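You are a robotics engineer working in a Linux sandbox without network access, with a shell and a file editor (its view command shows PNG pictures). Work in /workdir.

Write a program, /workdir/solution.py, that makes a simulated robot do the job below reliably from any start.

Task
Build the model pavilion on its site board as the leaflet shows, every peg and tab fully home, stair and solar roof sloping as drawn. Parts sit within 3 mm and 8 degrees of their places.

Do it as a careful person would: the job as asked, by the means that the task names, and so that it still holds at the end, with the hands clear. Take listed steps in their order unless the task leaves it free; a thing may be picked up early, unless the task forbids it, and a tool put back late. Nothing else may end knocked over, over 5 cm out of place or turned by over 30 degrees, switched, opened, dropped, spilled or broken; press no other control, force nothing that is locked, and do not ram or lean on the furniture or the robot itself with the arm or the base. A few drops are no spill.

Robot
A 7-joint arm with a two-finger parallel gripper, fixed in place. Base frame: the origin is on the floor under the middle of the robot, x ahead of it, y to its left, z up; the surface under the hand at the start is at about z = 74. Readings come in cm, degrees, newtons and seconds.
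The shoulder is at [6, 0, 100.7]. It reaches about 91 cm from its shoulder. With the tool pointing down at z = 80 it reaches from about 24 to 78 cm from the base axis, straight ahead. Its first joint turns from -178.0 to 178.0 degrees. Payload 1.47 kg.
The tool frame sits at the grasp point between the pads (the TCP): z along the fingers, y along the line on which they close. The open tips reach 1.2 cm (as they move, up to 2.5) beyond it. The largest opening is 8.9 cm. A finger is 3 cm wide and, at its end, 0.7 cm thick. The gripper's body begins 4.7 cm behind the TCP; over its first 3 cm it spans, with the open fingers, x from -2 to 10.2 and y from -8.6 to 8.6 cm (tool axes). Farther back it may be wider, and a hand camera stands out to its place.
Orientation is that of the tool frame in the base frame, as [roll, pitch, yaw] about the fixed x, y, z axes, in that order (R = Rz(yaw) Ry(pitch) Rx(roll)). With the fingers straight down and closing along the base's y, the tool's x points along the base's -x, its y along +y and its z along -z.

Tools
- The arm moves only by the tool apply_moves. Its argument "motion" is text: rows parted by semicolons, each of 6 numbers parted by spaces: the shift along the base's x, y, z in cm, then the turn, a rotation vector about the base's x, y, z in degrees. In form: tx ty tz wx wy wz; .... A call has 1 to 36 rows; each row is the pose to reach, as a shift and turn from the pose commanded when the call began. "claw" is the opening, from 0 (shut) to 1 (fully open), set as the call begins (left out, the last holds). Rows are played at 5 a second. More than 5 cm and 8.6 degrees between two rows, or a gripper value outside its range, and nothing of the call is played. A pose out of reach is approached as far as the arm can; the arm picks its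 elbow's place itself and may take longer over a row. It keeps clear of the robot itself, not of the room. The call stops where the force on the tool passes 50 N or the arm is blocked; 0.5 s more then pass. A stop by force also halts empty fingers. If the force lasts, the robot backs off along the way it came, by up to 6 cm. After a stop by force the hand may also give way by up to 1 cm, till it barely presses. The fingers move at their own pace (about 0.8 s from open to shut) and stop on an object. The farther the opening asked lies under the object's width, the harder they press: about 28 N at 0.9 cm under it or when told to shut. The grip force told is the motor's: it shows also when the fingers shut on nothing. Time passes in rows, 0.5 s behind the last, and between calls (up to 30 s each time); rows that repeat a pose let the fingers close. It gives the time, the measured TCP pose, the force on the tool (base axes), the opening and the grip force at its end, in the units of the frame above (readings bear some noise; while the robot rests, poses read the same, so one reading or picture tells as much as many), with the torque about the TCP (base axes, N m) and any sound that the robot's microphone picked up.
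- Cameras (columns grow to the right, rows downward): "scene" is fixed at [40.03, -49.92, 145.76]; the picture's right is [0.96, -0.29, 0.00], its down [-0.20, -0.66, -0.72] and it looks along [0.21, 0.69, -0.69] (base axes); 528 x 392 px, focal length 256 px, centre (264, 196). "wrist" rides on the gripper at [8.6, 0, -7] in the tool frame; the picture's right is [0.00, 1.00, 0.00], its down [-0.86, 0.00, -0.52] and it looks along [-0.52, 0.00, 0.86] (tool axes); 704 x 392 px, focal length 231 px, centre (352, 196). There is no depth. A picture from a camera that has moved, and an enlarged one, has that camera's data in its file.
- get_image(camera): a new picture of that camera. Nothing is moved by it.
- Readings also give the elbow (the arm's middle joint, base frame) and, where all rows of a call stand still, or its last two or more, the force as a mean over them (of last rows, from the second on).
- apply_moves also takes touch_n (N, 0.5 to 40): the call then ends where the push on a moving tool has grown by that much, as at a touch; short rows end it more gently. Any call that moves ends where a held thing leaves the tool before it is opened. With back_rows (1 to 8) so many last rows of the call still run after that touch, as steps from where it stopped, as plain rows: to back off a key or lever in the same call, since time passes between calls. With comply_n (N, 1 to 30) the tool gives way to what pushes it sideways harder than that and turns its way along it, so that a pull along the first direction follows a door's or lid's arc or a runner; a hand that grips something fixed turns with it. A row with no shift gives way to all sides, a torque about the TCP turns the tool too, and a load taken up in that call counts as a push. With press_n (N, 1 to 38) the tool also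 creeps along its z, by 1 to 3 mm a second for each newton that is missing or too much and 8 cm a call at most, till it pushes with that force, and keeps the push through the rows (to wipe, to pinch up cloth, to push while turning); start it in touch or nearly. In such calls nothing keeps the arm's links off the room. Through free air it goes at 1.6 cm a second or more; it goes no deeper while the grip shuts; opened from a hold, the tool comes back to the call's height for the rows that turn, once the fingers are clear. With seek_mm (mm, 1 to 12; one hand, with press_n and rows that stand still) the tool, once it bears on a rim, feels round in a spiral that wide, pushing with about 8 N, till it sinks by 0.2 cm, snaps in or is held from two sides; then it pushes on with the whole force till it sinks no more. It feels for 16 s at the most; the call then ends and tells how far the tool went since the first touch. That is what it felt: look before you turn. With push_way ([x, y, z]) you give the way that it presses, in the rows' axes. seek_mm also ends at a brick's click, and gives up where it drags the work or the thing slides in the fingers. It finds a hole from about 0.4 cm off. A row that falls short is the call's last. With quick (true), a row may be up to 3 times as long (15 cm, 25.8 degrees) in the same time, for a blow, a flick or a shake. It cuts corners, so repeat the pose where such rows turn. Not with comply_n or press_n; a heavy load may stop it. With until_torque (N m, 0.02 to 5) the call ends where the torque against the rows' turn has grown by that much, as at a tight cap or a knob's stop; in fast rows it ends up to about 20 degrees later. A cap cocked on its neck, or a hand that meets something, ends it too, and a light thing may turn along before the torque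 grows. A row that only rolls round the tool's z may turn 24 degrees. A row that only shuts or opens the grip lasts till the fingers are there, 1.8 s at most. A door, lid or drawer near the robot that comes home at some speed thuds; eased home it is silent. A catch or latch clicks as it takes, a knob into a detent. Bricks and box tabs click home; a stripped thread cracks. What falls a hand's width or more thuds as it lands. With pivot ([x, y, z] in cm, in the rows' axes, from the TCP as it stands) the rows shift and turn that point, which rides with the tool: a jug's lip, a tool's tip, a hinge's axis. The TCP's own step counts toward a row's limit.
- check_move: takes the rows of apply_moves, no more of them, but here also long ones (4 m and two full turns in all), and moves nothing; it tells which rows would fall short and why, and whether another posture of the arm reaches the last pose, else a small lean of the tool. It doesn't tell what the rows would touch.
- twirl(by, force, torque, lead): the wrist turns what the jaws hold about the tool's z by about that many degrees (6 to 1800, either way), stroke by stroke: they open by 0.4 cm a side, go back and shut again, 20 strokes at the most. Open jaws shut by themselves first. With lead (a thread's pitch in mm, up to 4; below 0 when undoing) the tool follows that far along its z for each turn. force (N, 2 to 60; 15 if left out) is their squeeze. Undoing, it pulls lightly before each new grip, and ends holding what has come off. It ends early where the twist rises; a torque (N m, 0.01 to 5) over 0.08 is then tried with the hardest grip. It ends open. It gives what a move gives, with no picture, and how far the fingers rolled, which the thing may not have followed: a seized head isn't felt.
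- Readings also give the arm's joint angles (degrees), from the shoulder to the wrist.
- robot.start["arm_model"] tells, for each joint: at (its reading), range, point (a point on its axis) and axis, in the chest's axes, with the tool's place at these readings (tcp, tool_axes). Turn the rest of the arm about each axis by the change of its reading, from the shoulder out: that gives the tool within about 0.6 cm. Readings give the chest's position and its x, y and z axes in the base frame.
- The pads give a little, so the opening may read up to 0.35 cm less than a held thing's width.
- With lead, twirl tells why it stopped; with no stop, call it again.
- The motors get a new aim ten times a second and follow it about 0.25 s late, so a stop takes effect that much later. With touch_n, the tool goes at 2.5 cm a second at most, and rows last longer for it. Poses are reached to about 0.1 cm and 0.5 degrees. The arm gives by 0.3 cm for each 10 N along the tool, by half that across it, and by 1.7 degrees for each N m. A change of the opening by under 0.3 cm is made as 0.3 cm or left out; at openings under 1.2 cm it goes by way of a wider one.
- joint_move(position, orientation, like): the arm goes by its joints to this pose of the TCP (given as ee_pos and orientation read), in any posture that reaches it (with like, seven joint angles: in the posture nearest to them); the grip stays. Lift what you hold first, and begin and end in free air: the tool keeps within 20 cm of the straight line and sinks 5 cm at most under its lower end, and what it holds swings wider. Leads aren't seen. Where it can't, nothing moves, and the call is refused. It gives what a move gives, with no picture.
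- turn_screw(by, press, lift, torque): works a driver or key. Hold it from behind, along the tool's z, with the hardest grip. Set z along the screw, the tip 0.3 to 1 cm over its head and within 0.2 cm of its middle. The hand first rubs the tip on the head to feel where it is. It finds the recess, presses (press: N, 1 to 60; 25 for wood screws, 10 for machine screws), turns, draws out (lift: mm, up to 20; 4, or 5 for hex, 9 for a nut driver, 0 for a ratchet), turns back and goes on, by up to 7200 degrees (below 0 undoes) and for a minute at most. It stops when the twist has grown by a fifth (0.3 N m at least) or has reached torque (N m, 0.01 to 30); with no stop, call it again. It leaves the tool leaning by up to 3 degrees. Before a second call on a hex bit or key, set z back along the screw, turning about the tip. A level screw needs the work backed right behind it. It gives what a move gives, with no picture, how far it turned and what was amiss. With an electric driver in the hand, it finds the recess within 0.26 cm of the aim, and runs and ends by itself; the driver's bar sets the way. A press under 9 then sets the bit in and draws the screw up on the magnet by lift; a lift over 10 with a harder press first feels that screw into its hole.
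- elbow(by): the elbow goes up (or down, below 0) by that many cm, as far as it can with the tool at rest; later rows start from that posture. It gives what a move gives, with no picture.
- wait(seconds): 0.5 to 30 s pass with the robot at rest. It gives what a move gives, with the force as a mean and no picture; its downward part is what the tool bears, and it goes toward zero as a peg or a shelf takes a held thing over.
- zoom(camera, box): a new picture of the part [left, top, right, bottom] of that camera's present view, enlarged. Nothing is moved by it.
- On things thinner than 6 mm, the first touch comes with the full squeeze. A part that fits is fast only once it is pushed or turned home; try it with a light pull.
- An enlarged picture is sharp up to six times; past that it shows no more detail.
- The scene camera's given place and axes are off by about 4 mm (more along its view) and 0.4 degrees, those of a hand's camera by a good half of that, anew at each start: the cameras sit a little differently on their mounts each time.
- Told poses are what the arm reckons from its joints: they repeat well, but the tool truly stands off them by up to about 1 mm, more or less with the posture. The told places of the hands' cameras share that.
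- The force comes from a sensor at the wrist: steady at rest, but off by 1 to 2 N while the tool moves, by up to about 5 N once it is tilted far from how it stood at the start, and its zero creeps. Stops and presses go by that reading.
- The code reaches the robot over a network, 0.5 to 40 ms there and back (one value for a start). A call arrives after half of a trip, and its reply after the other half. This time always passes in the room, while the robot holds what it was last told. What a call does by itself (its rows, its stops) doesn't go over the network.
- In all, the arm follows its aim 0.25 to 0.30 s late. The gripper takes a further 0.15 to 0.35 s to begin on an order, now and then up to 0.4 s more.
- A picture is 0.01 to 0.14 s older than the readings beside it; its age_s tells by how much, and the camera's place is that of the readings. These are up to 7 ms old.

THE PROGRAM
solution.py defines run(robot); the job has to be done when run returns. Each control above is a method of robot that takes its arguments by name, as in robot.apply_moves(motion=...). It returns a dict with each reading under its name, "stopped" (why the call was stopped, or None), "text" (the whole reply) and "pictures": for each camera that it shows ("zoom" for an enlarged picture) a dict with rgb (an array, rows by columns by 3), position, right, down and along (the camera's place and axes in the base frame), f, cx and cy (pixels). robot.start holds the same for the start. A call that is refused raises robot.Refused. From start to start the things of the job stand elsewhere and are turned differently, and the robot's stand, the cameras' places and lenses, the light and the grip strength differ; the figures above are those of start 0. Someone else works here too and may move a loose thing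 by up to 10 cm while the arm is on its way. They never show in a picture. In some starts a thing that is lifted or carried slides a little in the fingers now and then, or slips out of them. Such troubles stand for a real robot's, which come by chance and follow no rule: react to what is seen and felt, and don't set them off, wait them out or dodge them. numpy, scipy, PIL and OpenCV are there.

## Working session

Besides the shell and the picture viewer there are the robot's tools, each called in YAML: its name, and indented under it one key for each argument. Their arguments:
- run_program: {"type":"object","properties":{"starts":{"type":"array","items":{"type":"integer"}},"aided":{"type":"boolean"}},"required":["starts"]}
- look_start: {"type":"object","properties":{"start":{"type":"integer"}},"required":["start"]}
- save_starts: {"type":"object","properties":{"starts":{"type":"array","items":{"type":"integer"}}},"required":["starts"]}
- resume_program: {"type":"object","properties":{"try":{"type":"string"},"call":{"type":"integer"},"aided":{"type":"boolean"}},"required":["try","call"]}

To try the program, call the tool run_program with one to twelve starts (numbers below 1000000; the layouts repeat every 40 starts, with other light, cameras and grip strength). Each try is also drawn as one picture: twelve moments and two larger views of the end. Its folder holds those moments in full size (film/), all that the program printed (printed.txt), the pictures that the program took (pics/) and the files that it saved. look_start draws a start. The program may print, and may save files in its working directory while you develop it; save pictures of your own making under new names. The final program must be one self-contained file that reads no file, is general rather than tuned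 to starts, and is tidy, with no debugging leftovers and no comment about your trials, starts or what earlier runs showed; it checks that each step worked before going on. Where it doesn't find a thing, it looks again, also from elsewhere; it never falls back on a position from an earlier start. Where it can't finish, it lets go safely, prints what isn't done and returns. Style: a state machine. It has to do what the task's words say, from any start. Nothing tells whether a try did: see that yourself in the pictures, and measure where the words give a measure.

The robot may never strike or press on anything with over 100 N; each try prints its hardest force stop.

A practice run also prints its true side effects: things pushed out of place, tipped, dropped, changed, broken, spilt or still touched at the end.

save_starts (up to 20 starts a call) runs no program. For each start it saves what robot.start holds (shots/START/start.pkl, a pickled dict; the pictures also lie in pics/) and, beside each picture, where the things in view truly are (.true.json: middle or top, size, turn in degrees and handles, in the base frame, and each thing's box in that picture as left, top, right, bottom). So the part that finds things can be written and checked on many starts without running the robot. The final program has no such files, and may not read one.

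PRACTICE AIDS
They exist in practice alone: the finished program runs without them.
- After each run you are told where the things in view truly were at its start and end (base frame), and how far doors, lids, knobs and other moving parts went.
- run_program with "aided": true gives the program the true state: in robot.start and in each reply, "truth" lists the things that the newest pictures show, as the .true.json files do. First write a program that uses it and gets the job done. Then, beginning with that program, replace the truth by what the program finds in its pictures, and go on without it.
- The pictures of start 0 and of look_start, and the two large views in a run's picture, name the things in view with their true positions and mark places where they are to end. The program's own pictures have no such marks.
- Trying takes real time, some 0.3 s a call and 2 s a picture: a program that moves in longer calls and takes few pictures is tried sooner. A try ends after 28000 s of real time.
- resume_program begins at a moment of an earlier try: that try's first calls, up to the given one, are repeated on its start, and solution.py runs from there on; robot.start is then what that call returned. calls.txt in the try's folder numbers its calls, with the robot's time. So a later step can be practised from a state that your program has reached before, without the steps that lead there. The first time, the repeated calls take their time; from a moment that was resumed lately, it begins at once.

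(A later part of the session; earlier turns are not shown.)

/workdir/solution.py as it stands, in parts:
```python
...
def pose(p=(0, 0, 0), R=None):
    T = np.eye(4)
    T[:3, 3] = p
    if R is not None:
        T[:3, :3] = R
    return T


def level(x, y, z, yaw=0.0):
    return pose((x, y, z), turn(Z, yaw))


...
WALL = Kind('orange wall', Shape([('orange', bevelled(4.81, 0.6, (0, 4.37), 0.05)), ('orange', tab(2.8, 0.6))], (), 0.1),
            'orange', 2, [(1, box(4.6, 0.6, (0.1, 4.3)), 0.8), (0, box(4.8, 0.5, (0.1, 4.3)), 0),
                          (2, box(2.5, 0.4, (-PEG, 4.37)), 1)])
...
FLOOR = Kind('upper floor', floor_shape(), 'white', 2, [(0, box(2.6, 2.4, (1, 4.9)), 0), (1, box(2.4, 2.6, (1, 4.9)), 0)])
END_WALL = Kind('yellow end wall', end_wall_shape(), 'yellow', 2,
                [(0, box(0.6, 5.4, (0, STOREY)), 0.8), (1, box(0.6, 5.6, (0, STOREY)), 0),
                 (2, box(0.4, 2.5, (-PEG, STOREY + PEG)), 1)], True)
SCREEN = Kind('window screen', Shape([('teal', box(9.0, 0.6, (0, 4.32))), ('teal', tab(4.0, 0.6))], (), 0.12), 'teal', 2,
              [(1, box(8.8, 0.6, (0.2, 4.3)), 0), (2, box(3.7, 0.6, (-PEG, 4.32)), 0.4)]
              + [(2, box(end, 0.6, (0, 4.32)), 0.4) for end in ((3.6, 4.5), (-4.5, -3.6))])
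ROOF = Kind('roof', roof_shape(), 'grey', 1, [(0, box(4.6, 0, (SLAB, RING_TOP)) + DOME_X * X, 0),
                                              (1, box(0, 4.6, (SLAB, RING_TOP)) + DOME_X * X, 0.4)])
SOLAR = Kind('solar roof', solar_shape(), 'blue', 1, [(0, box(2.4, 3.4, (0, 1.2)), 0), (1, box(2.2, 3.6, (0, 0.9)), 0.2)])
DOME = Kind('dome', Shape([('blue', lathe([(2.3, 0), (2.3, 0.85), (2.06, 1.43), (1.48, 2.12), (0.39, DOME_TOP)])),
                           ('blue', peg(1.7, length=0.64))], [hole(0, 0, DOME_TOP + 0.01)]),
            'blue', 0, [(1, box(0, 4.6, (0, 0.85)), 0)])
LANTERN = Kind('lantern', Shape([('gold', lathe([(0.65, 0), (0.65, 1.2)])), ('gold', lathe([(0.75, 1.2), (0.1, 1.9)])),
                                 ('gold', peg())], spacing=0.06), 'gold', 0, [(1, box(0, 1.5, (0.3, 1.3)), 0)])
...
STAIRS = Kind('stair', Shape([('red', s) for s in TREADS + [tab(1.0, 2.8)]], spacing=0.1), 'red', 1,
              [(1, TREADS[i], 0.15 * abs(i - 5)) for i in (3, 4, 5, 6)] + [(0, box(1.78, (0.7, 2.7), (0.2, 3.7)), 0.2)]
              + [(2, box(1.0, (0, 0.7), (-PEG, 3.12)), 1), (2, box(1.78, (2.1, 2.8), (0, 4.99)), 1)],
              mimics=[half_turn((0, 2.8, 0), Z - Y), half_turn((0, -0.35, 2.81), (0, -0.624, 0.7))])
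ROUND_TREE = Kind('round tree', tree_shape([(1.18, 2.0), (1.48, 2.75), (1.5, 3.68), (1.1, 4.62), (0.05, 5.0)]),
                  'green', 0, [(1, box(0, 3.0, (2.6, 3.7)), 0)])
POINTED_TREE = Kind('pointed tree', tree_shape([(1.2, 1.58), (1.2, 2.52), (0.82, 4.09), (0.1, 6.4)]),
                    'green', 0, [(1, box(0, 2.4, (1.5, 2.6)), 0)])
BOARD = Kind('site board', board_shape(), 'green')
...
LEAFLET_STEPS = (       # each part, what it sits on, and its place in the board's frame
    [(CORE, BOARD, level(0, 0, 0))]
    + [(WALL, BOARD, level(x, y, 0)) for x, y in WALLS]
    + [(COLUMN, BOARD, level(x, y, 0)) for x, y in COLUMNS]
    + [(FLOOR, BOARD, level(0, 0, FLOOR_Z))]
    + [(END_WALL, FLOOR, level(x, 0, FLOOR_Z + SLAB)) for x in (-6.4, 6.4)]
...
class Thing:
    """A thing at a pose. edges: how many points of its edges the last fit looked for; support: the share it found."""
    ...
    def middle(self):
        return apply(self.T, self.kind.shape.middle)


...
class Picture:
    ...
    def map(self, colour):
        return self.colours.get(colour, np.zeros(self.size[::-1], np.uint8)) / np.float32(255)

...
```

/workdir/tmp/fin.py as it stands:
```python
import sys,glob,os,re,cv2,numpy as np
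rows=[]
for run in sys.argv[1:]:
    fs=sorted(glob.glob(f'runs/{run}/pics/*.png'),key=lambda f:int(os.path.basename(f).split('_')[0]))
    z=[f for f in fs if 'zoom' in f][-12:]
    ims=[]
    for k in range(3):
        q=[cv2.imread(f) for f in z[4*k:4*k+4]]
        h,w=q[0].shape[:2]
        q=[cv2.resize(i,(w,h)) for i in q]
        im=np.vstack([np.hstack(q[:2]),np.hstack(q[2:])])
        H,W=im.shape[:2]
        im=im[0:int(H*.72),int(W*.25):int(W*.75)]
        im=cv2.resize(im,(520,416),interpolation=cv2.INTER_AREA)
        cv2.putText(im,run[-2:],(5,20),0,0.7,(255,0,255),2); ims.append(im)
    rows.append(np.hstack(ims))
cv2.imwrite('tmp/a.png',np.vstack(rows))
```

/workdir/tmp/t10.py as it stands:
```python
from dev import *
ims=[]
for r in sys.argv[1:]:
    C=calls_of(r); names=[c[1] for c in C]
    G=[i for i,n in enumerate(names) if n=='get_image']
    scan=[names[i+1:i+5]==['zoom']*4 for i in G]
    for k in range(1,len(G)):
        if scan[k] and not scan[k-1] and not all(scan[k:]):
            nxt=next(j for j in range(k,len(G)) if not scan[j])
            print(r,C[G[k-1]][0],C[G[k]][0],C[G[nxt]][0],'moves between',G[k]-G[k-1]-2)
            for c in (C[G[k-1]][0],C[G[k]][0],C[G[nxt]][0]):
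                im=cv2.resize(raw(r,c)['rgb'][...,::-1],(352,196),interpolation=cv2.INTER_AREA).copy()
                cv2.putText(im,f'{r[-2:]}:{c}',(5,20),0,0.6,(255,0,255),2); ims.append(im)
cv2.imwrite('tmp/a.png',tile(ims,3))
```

```bash
cd /workdir; R="049_start37 049_start1037 049_start2029 049_start3033 050_start4005 050_start5012 050_start6018 050_start7023 051_start8001 051_start9009 051_start10015 051_start11026"
for r in $R; do cat runs/$r/printed.txt; cmp solution.py runs/$r/solution.py; done
sed -i 's/run\[-2:\]/run.split("start")[1]/' tmp/fin.py; sed -i 's/{r\[-2:\]}/{r.split("start")[1]}/' tmp/t10.py
python3 tmp/fin.py $R; python3 - <<'EOF'
import cv2,numpy as np
im=cv2.imread('/workdir/tmp/a.png'); im=cv2.resize(im,None,fx=0.62,fy=0.62,interpolation=cv2.INTER_AREA); h=im.shape[0]//2
cv2.imwrite('/workdir/tmp/b.png',np.hstack([im[:h],im[h:2*h]]))
EOF
PYTHONPATH=$PYTHONPATH:. python3 tmp/t10.py $R
cat > tmp/m.py <<'EOF'
from dev import *
D={37:"46.1 -14.5 -96|E 48.6 -5.9|R 40.0 -5.3|W 44.1 -10.0|E 47.2 -18.6|N 43.9 -11.8|R 38.8 -16.2|P 39.4 -24.8|S 47.6 -15.7|L 48.0 -10.2|F 47.9 -12.2|O 47.9 -12.2|D 48.0 -10.2",
1037:"46.0 -14.5 -96|E 48.6 -5.9|R 40.0 -5.3|E 47.2 -18.6|N 43.9 -11.8|R 38.8 -16.2|P 39.4 -24.8|S 47.5 -15.7|L 48.1 -10.2|F 47.9 -12.2|O 47.9 -12.2|D 48.0 -10.2",
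2029:"36.0 36.2 -52|E 31.8 44.3|R 32.0 30.0|E 39.6 34.2|R 25.2 38.6|P 38.4 24.2|S 37.9 36.5|L 34.6 40.8|F 35.7 39.2|O 35.7 39.2|D 34.5 40.8",
3033:"31.0 40.0 -45|E 25.8 47.5|R 27.8 33.3|E 34.8 38.4|R 20.0 41.1|P 34.8 28.3|T 37.4 37.3|S 32.8 40.4|L 28.9 44.3|F 30.3 42.9|O 30.3 42.9|D 28.9 44.3",
4005:"52.9 36.2 -48|E 48.1 43.9|R 49.3 29.7|E 56.7 34.3|R 42.0 37.9|P 56.2 24.3|S 54.7 36.5|L 51.1 40.5|F 52.4 39.1|O 52.4 39.1|D 51.1 40.5",
5012:"47.8 -3.6 -83|E 48.3 5.5|R 41.1 -6.9|E 49.9 -7.3|R 39.8 4.0|P 43.7 -15.1|S 49.6 -4.4|L 48.8 1.1|F 49.0 -0.9|O 49.1 -0.9|D 48.8 1.1",
6018:"29.7 35.9 119|E 32.7 27.5|R 39.9 31.8|W 33.9 33.4|E 26.5 38.7|N 33.1 35.0|R 34.6 41.5|P 29.2 48.2|T 24.2 40.3|S 27.9 36.1|L 30.6 31.4|F 29.6 33.1|O 29.6 33.1|D 30.6 31.3",
7023:"43.3 -10.5 -93|E 45.3 -1.7|R 36.1 -12.6|E 44.6 -14.5|N 41.0 -7.9|R 36.7 -1.6|P 37.2 -21.2|T 45.6 -17.1|S 44.8 -11.7|L 45.2 -6.1|F 44.9 -8.1|O 45.0 -8.1|D 45.2 -6.2",
8001:"38.5 2.3 -3|W 38.0 7.8|E 29.7 4.3|N 36.3 7.9|R 29.7 -4.3|E 42.5 3.6|R 40.6 -4.8|P 49.2 -3.8|T 45.1 4.6|S 39.7 3.8|L 34.3 4.0|F 36.1 3.9|O 36.2 4.0|D 34.2 4.0",
9009:"45.2 -4.4 91|W 39.7 -5.2|E 44.0 -13.3|N 39.8 -7.0|R 52.4 -12.7|E 43.7 -0.5|R 52.1 -1.7|P 50.5 6.7|T 42.4 2.0|S 43.8 -3.5|L 43.9 -8.9|F 43.8 -6.9|O 43.9 -6.9|D 44.0 -8.9",
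10015:"44.0 38.6 46|W 39.6 42.0|E 36.8 33.3|N 38.3 40.7|R 43.1 27.7|E 45.7 42.6|R 50.8 35.6|P 55.5 42.8|T 46.5 45.2|S 43.7 40.5|L 39.9 36.5|F 41.2 37.9|O 41.3 38.0|D 39.8 36.5",
11026:"51.3 -11.7 -97|E 53.9 -3.1|R 44.0 -13.4|E 52.4 -15.8|R 45.3 -2.4|P 44.5 -22.0|T 53.2 -18.4|S 52.8 -12.9|L 53.4 -7.5|F 53.1 -9.4|O 53.2 -9.5|D 53.4 -7.5"}
K=dict(E=END_WALL,R=ROUND_TREE,W=WALL,N=SCREEN,P=POINTED_TREE,S=SOLAR,L=LANTERN,F=FLOOR,O=ROOF,D=DOME,T=STAIRS)
for s,d in D.items():
    h,*it=d.split('|'); x,y,a=map(float,h.split()); B=level(x,y,74.9,a)@pose(-BOARD.shape.middle); e=[]
    for i in it:
        k,u,v=i.split(); e.append((min(np.linalg.norm(Thing(kk,B@T).middle[:2]-[float(u),float(v)]) for kk,_,T in LEAFLET_STEPS if kk is K[k]),k))
    print(s,'worst offset %.2f cm %s'%max(e))
EOF
PYTHONPATH=$PYTHONPATH:. python3 tmp/m.py
```

```text
049_start1037 132 145 166 moves between 11
049_start1037 207 219 240 moves between 10
049_start1037 244 257 278 moves between 11
049_start3033 325 329 350 moves between 2
050_start4005 324 337 344 moves between 11
050_start4005 363 373 380 moves between 8
050_start4005 380 393 400 moves between 11
051_start11026 509 514 535 moves between 3
051_start11026 552 556 577 moves between 2
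37 worst offset 0.12 cm S
1037 worst offset 0.20 cm E
2029 worst offset 0.23 cm L
3033 worst offset 0.15 cm E
4005 worst offset 0.11 cm L
5012 worst offset 0.19 cm S
6018 worst offset 0.17 cm L
7023 worst offset 0.20 cm D
8001 worst offset 0.22 cm L
9009 worst offset 0.22 cm D
10015 worst offset 0.19 cm O
11026 worst offset 0.15 cm O
```

View /workdir/tmp/b.png

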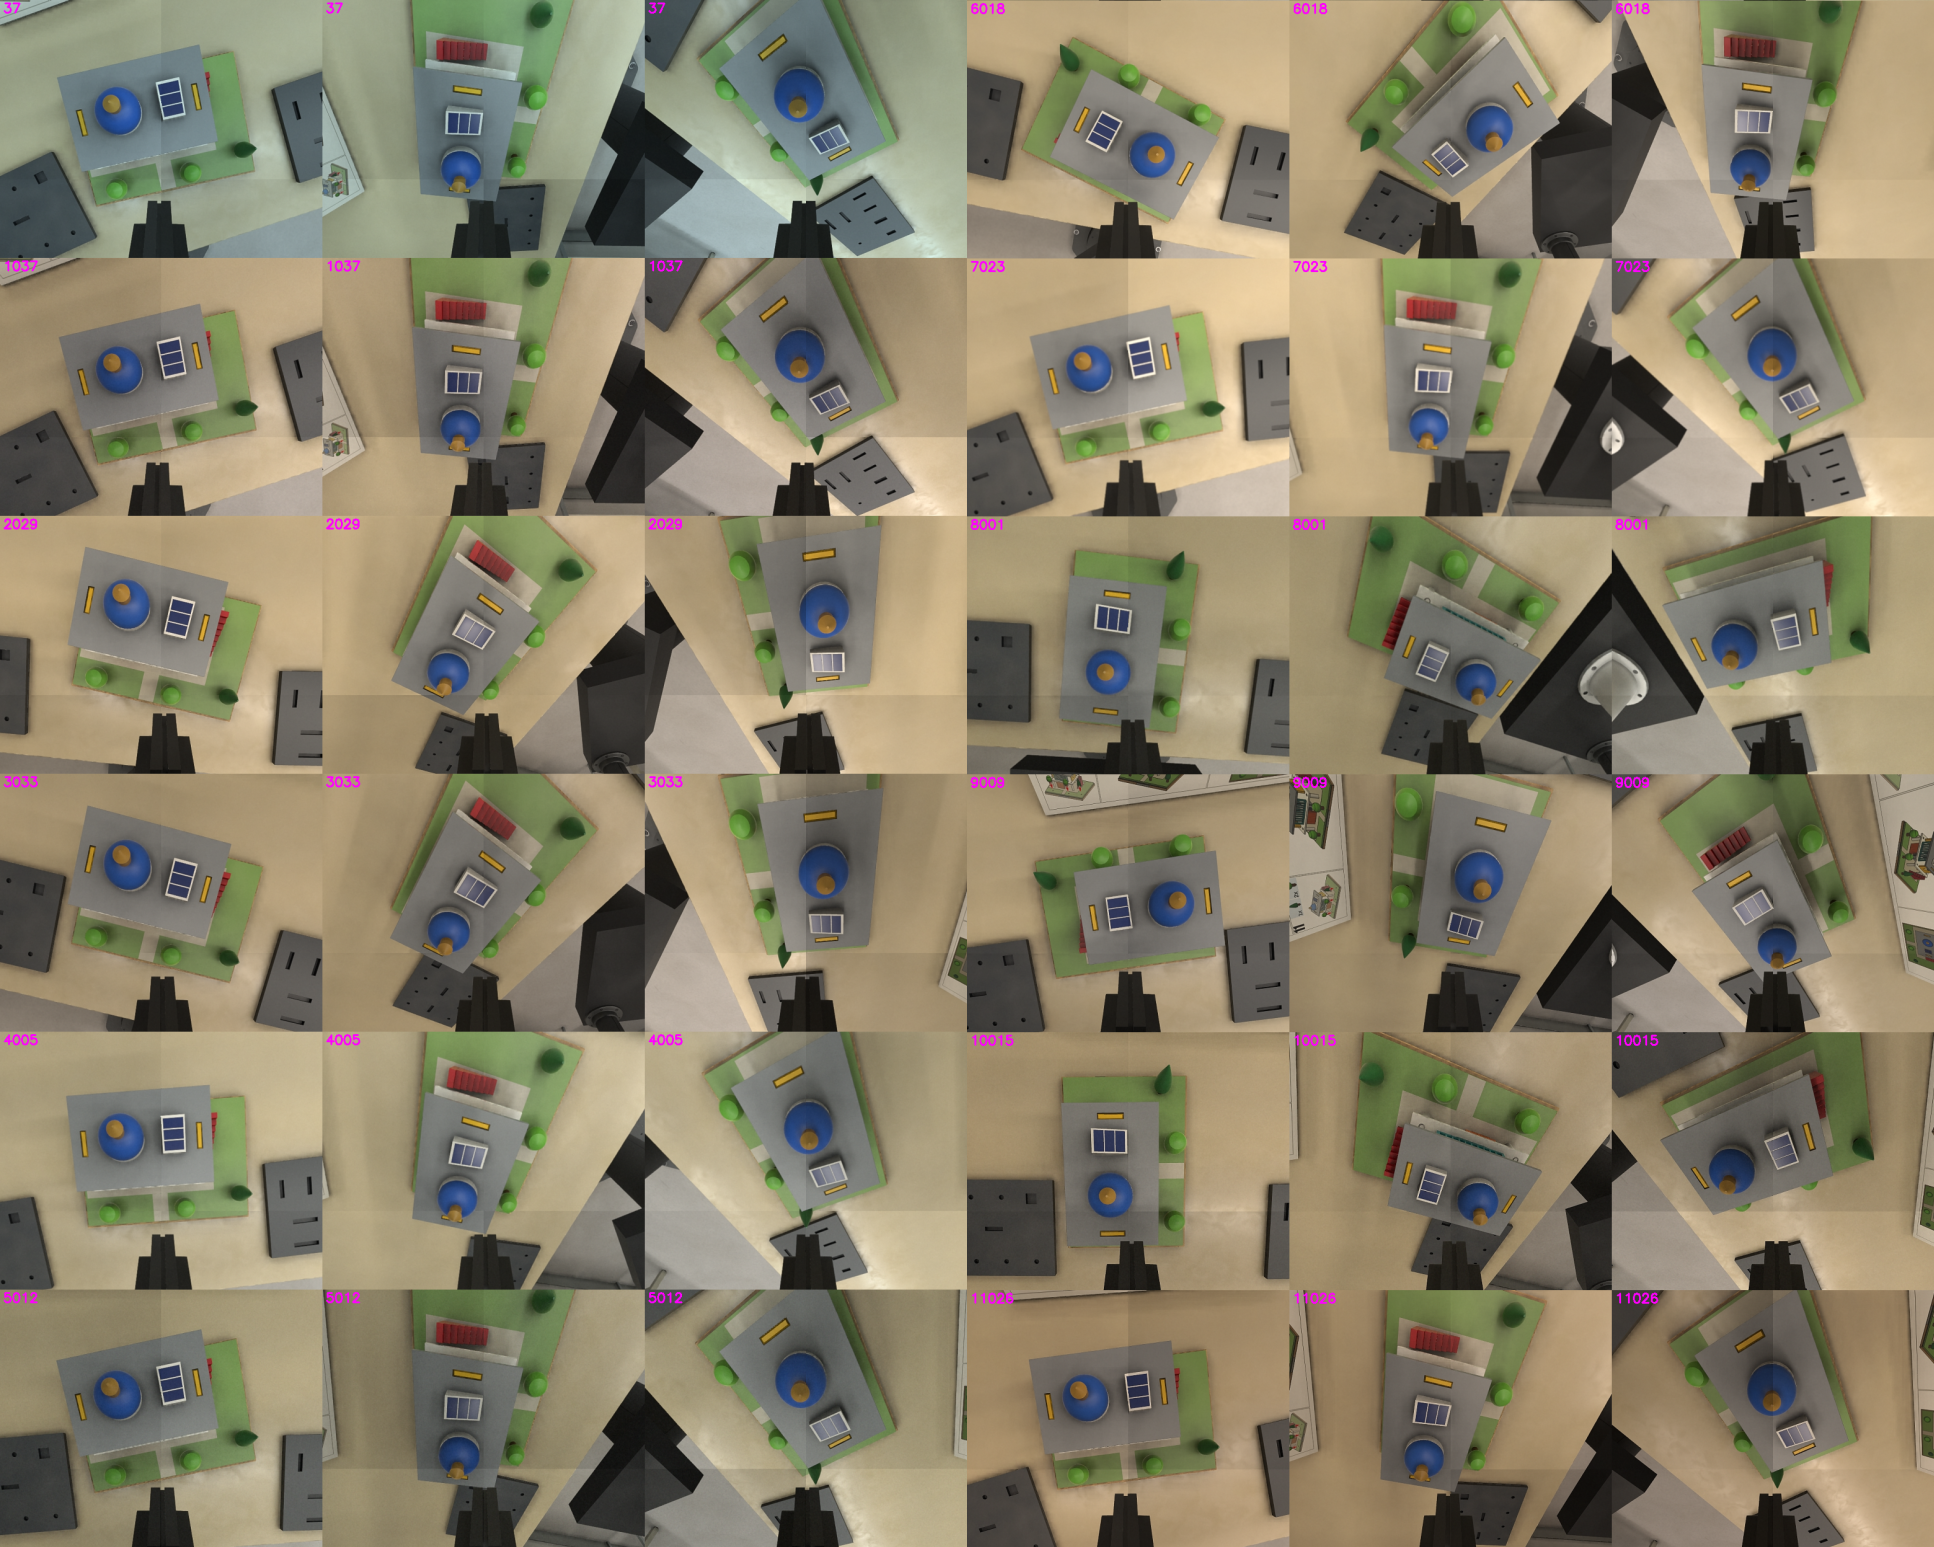

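View /workdir/tmp/a.png

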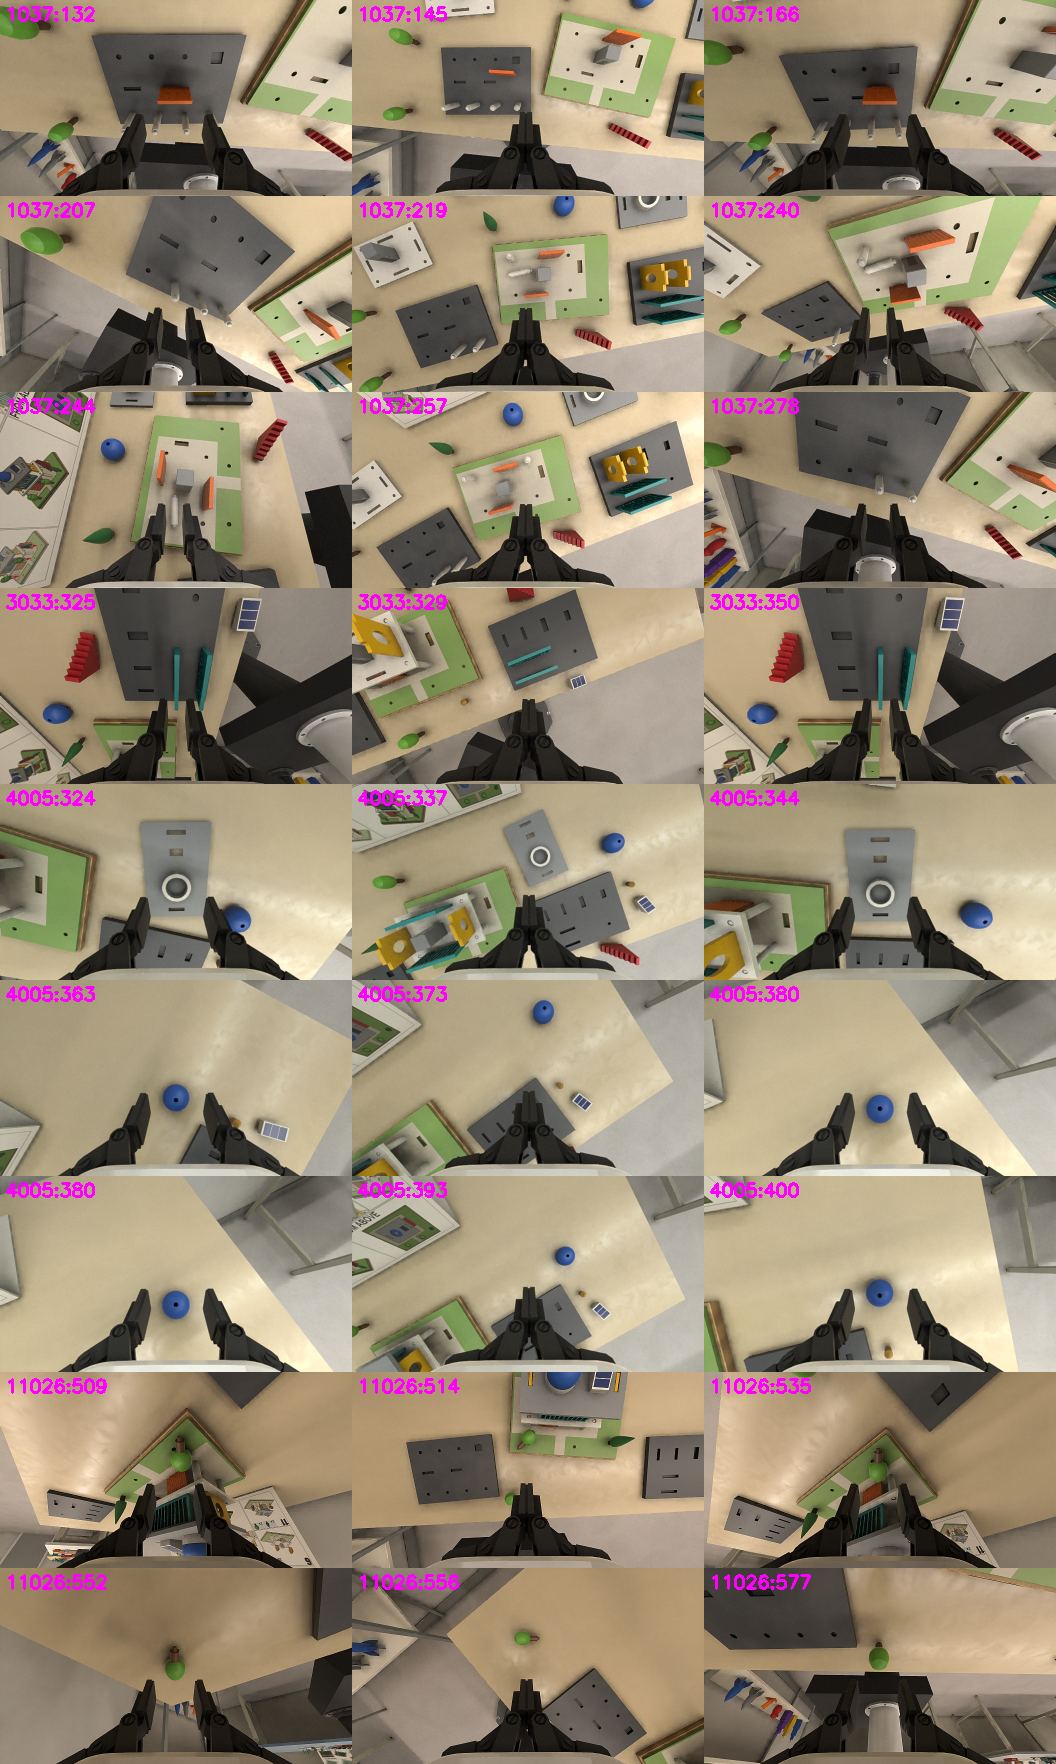

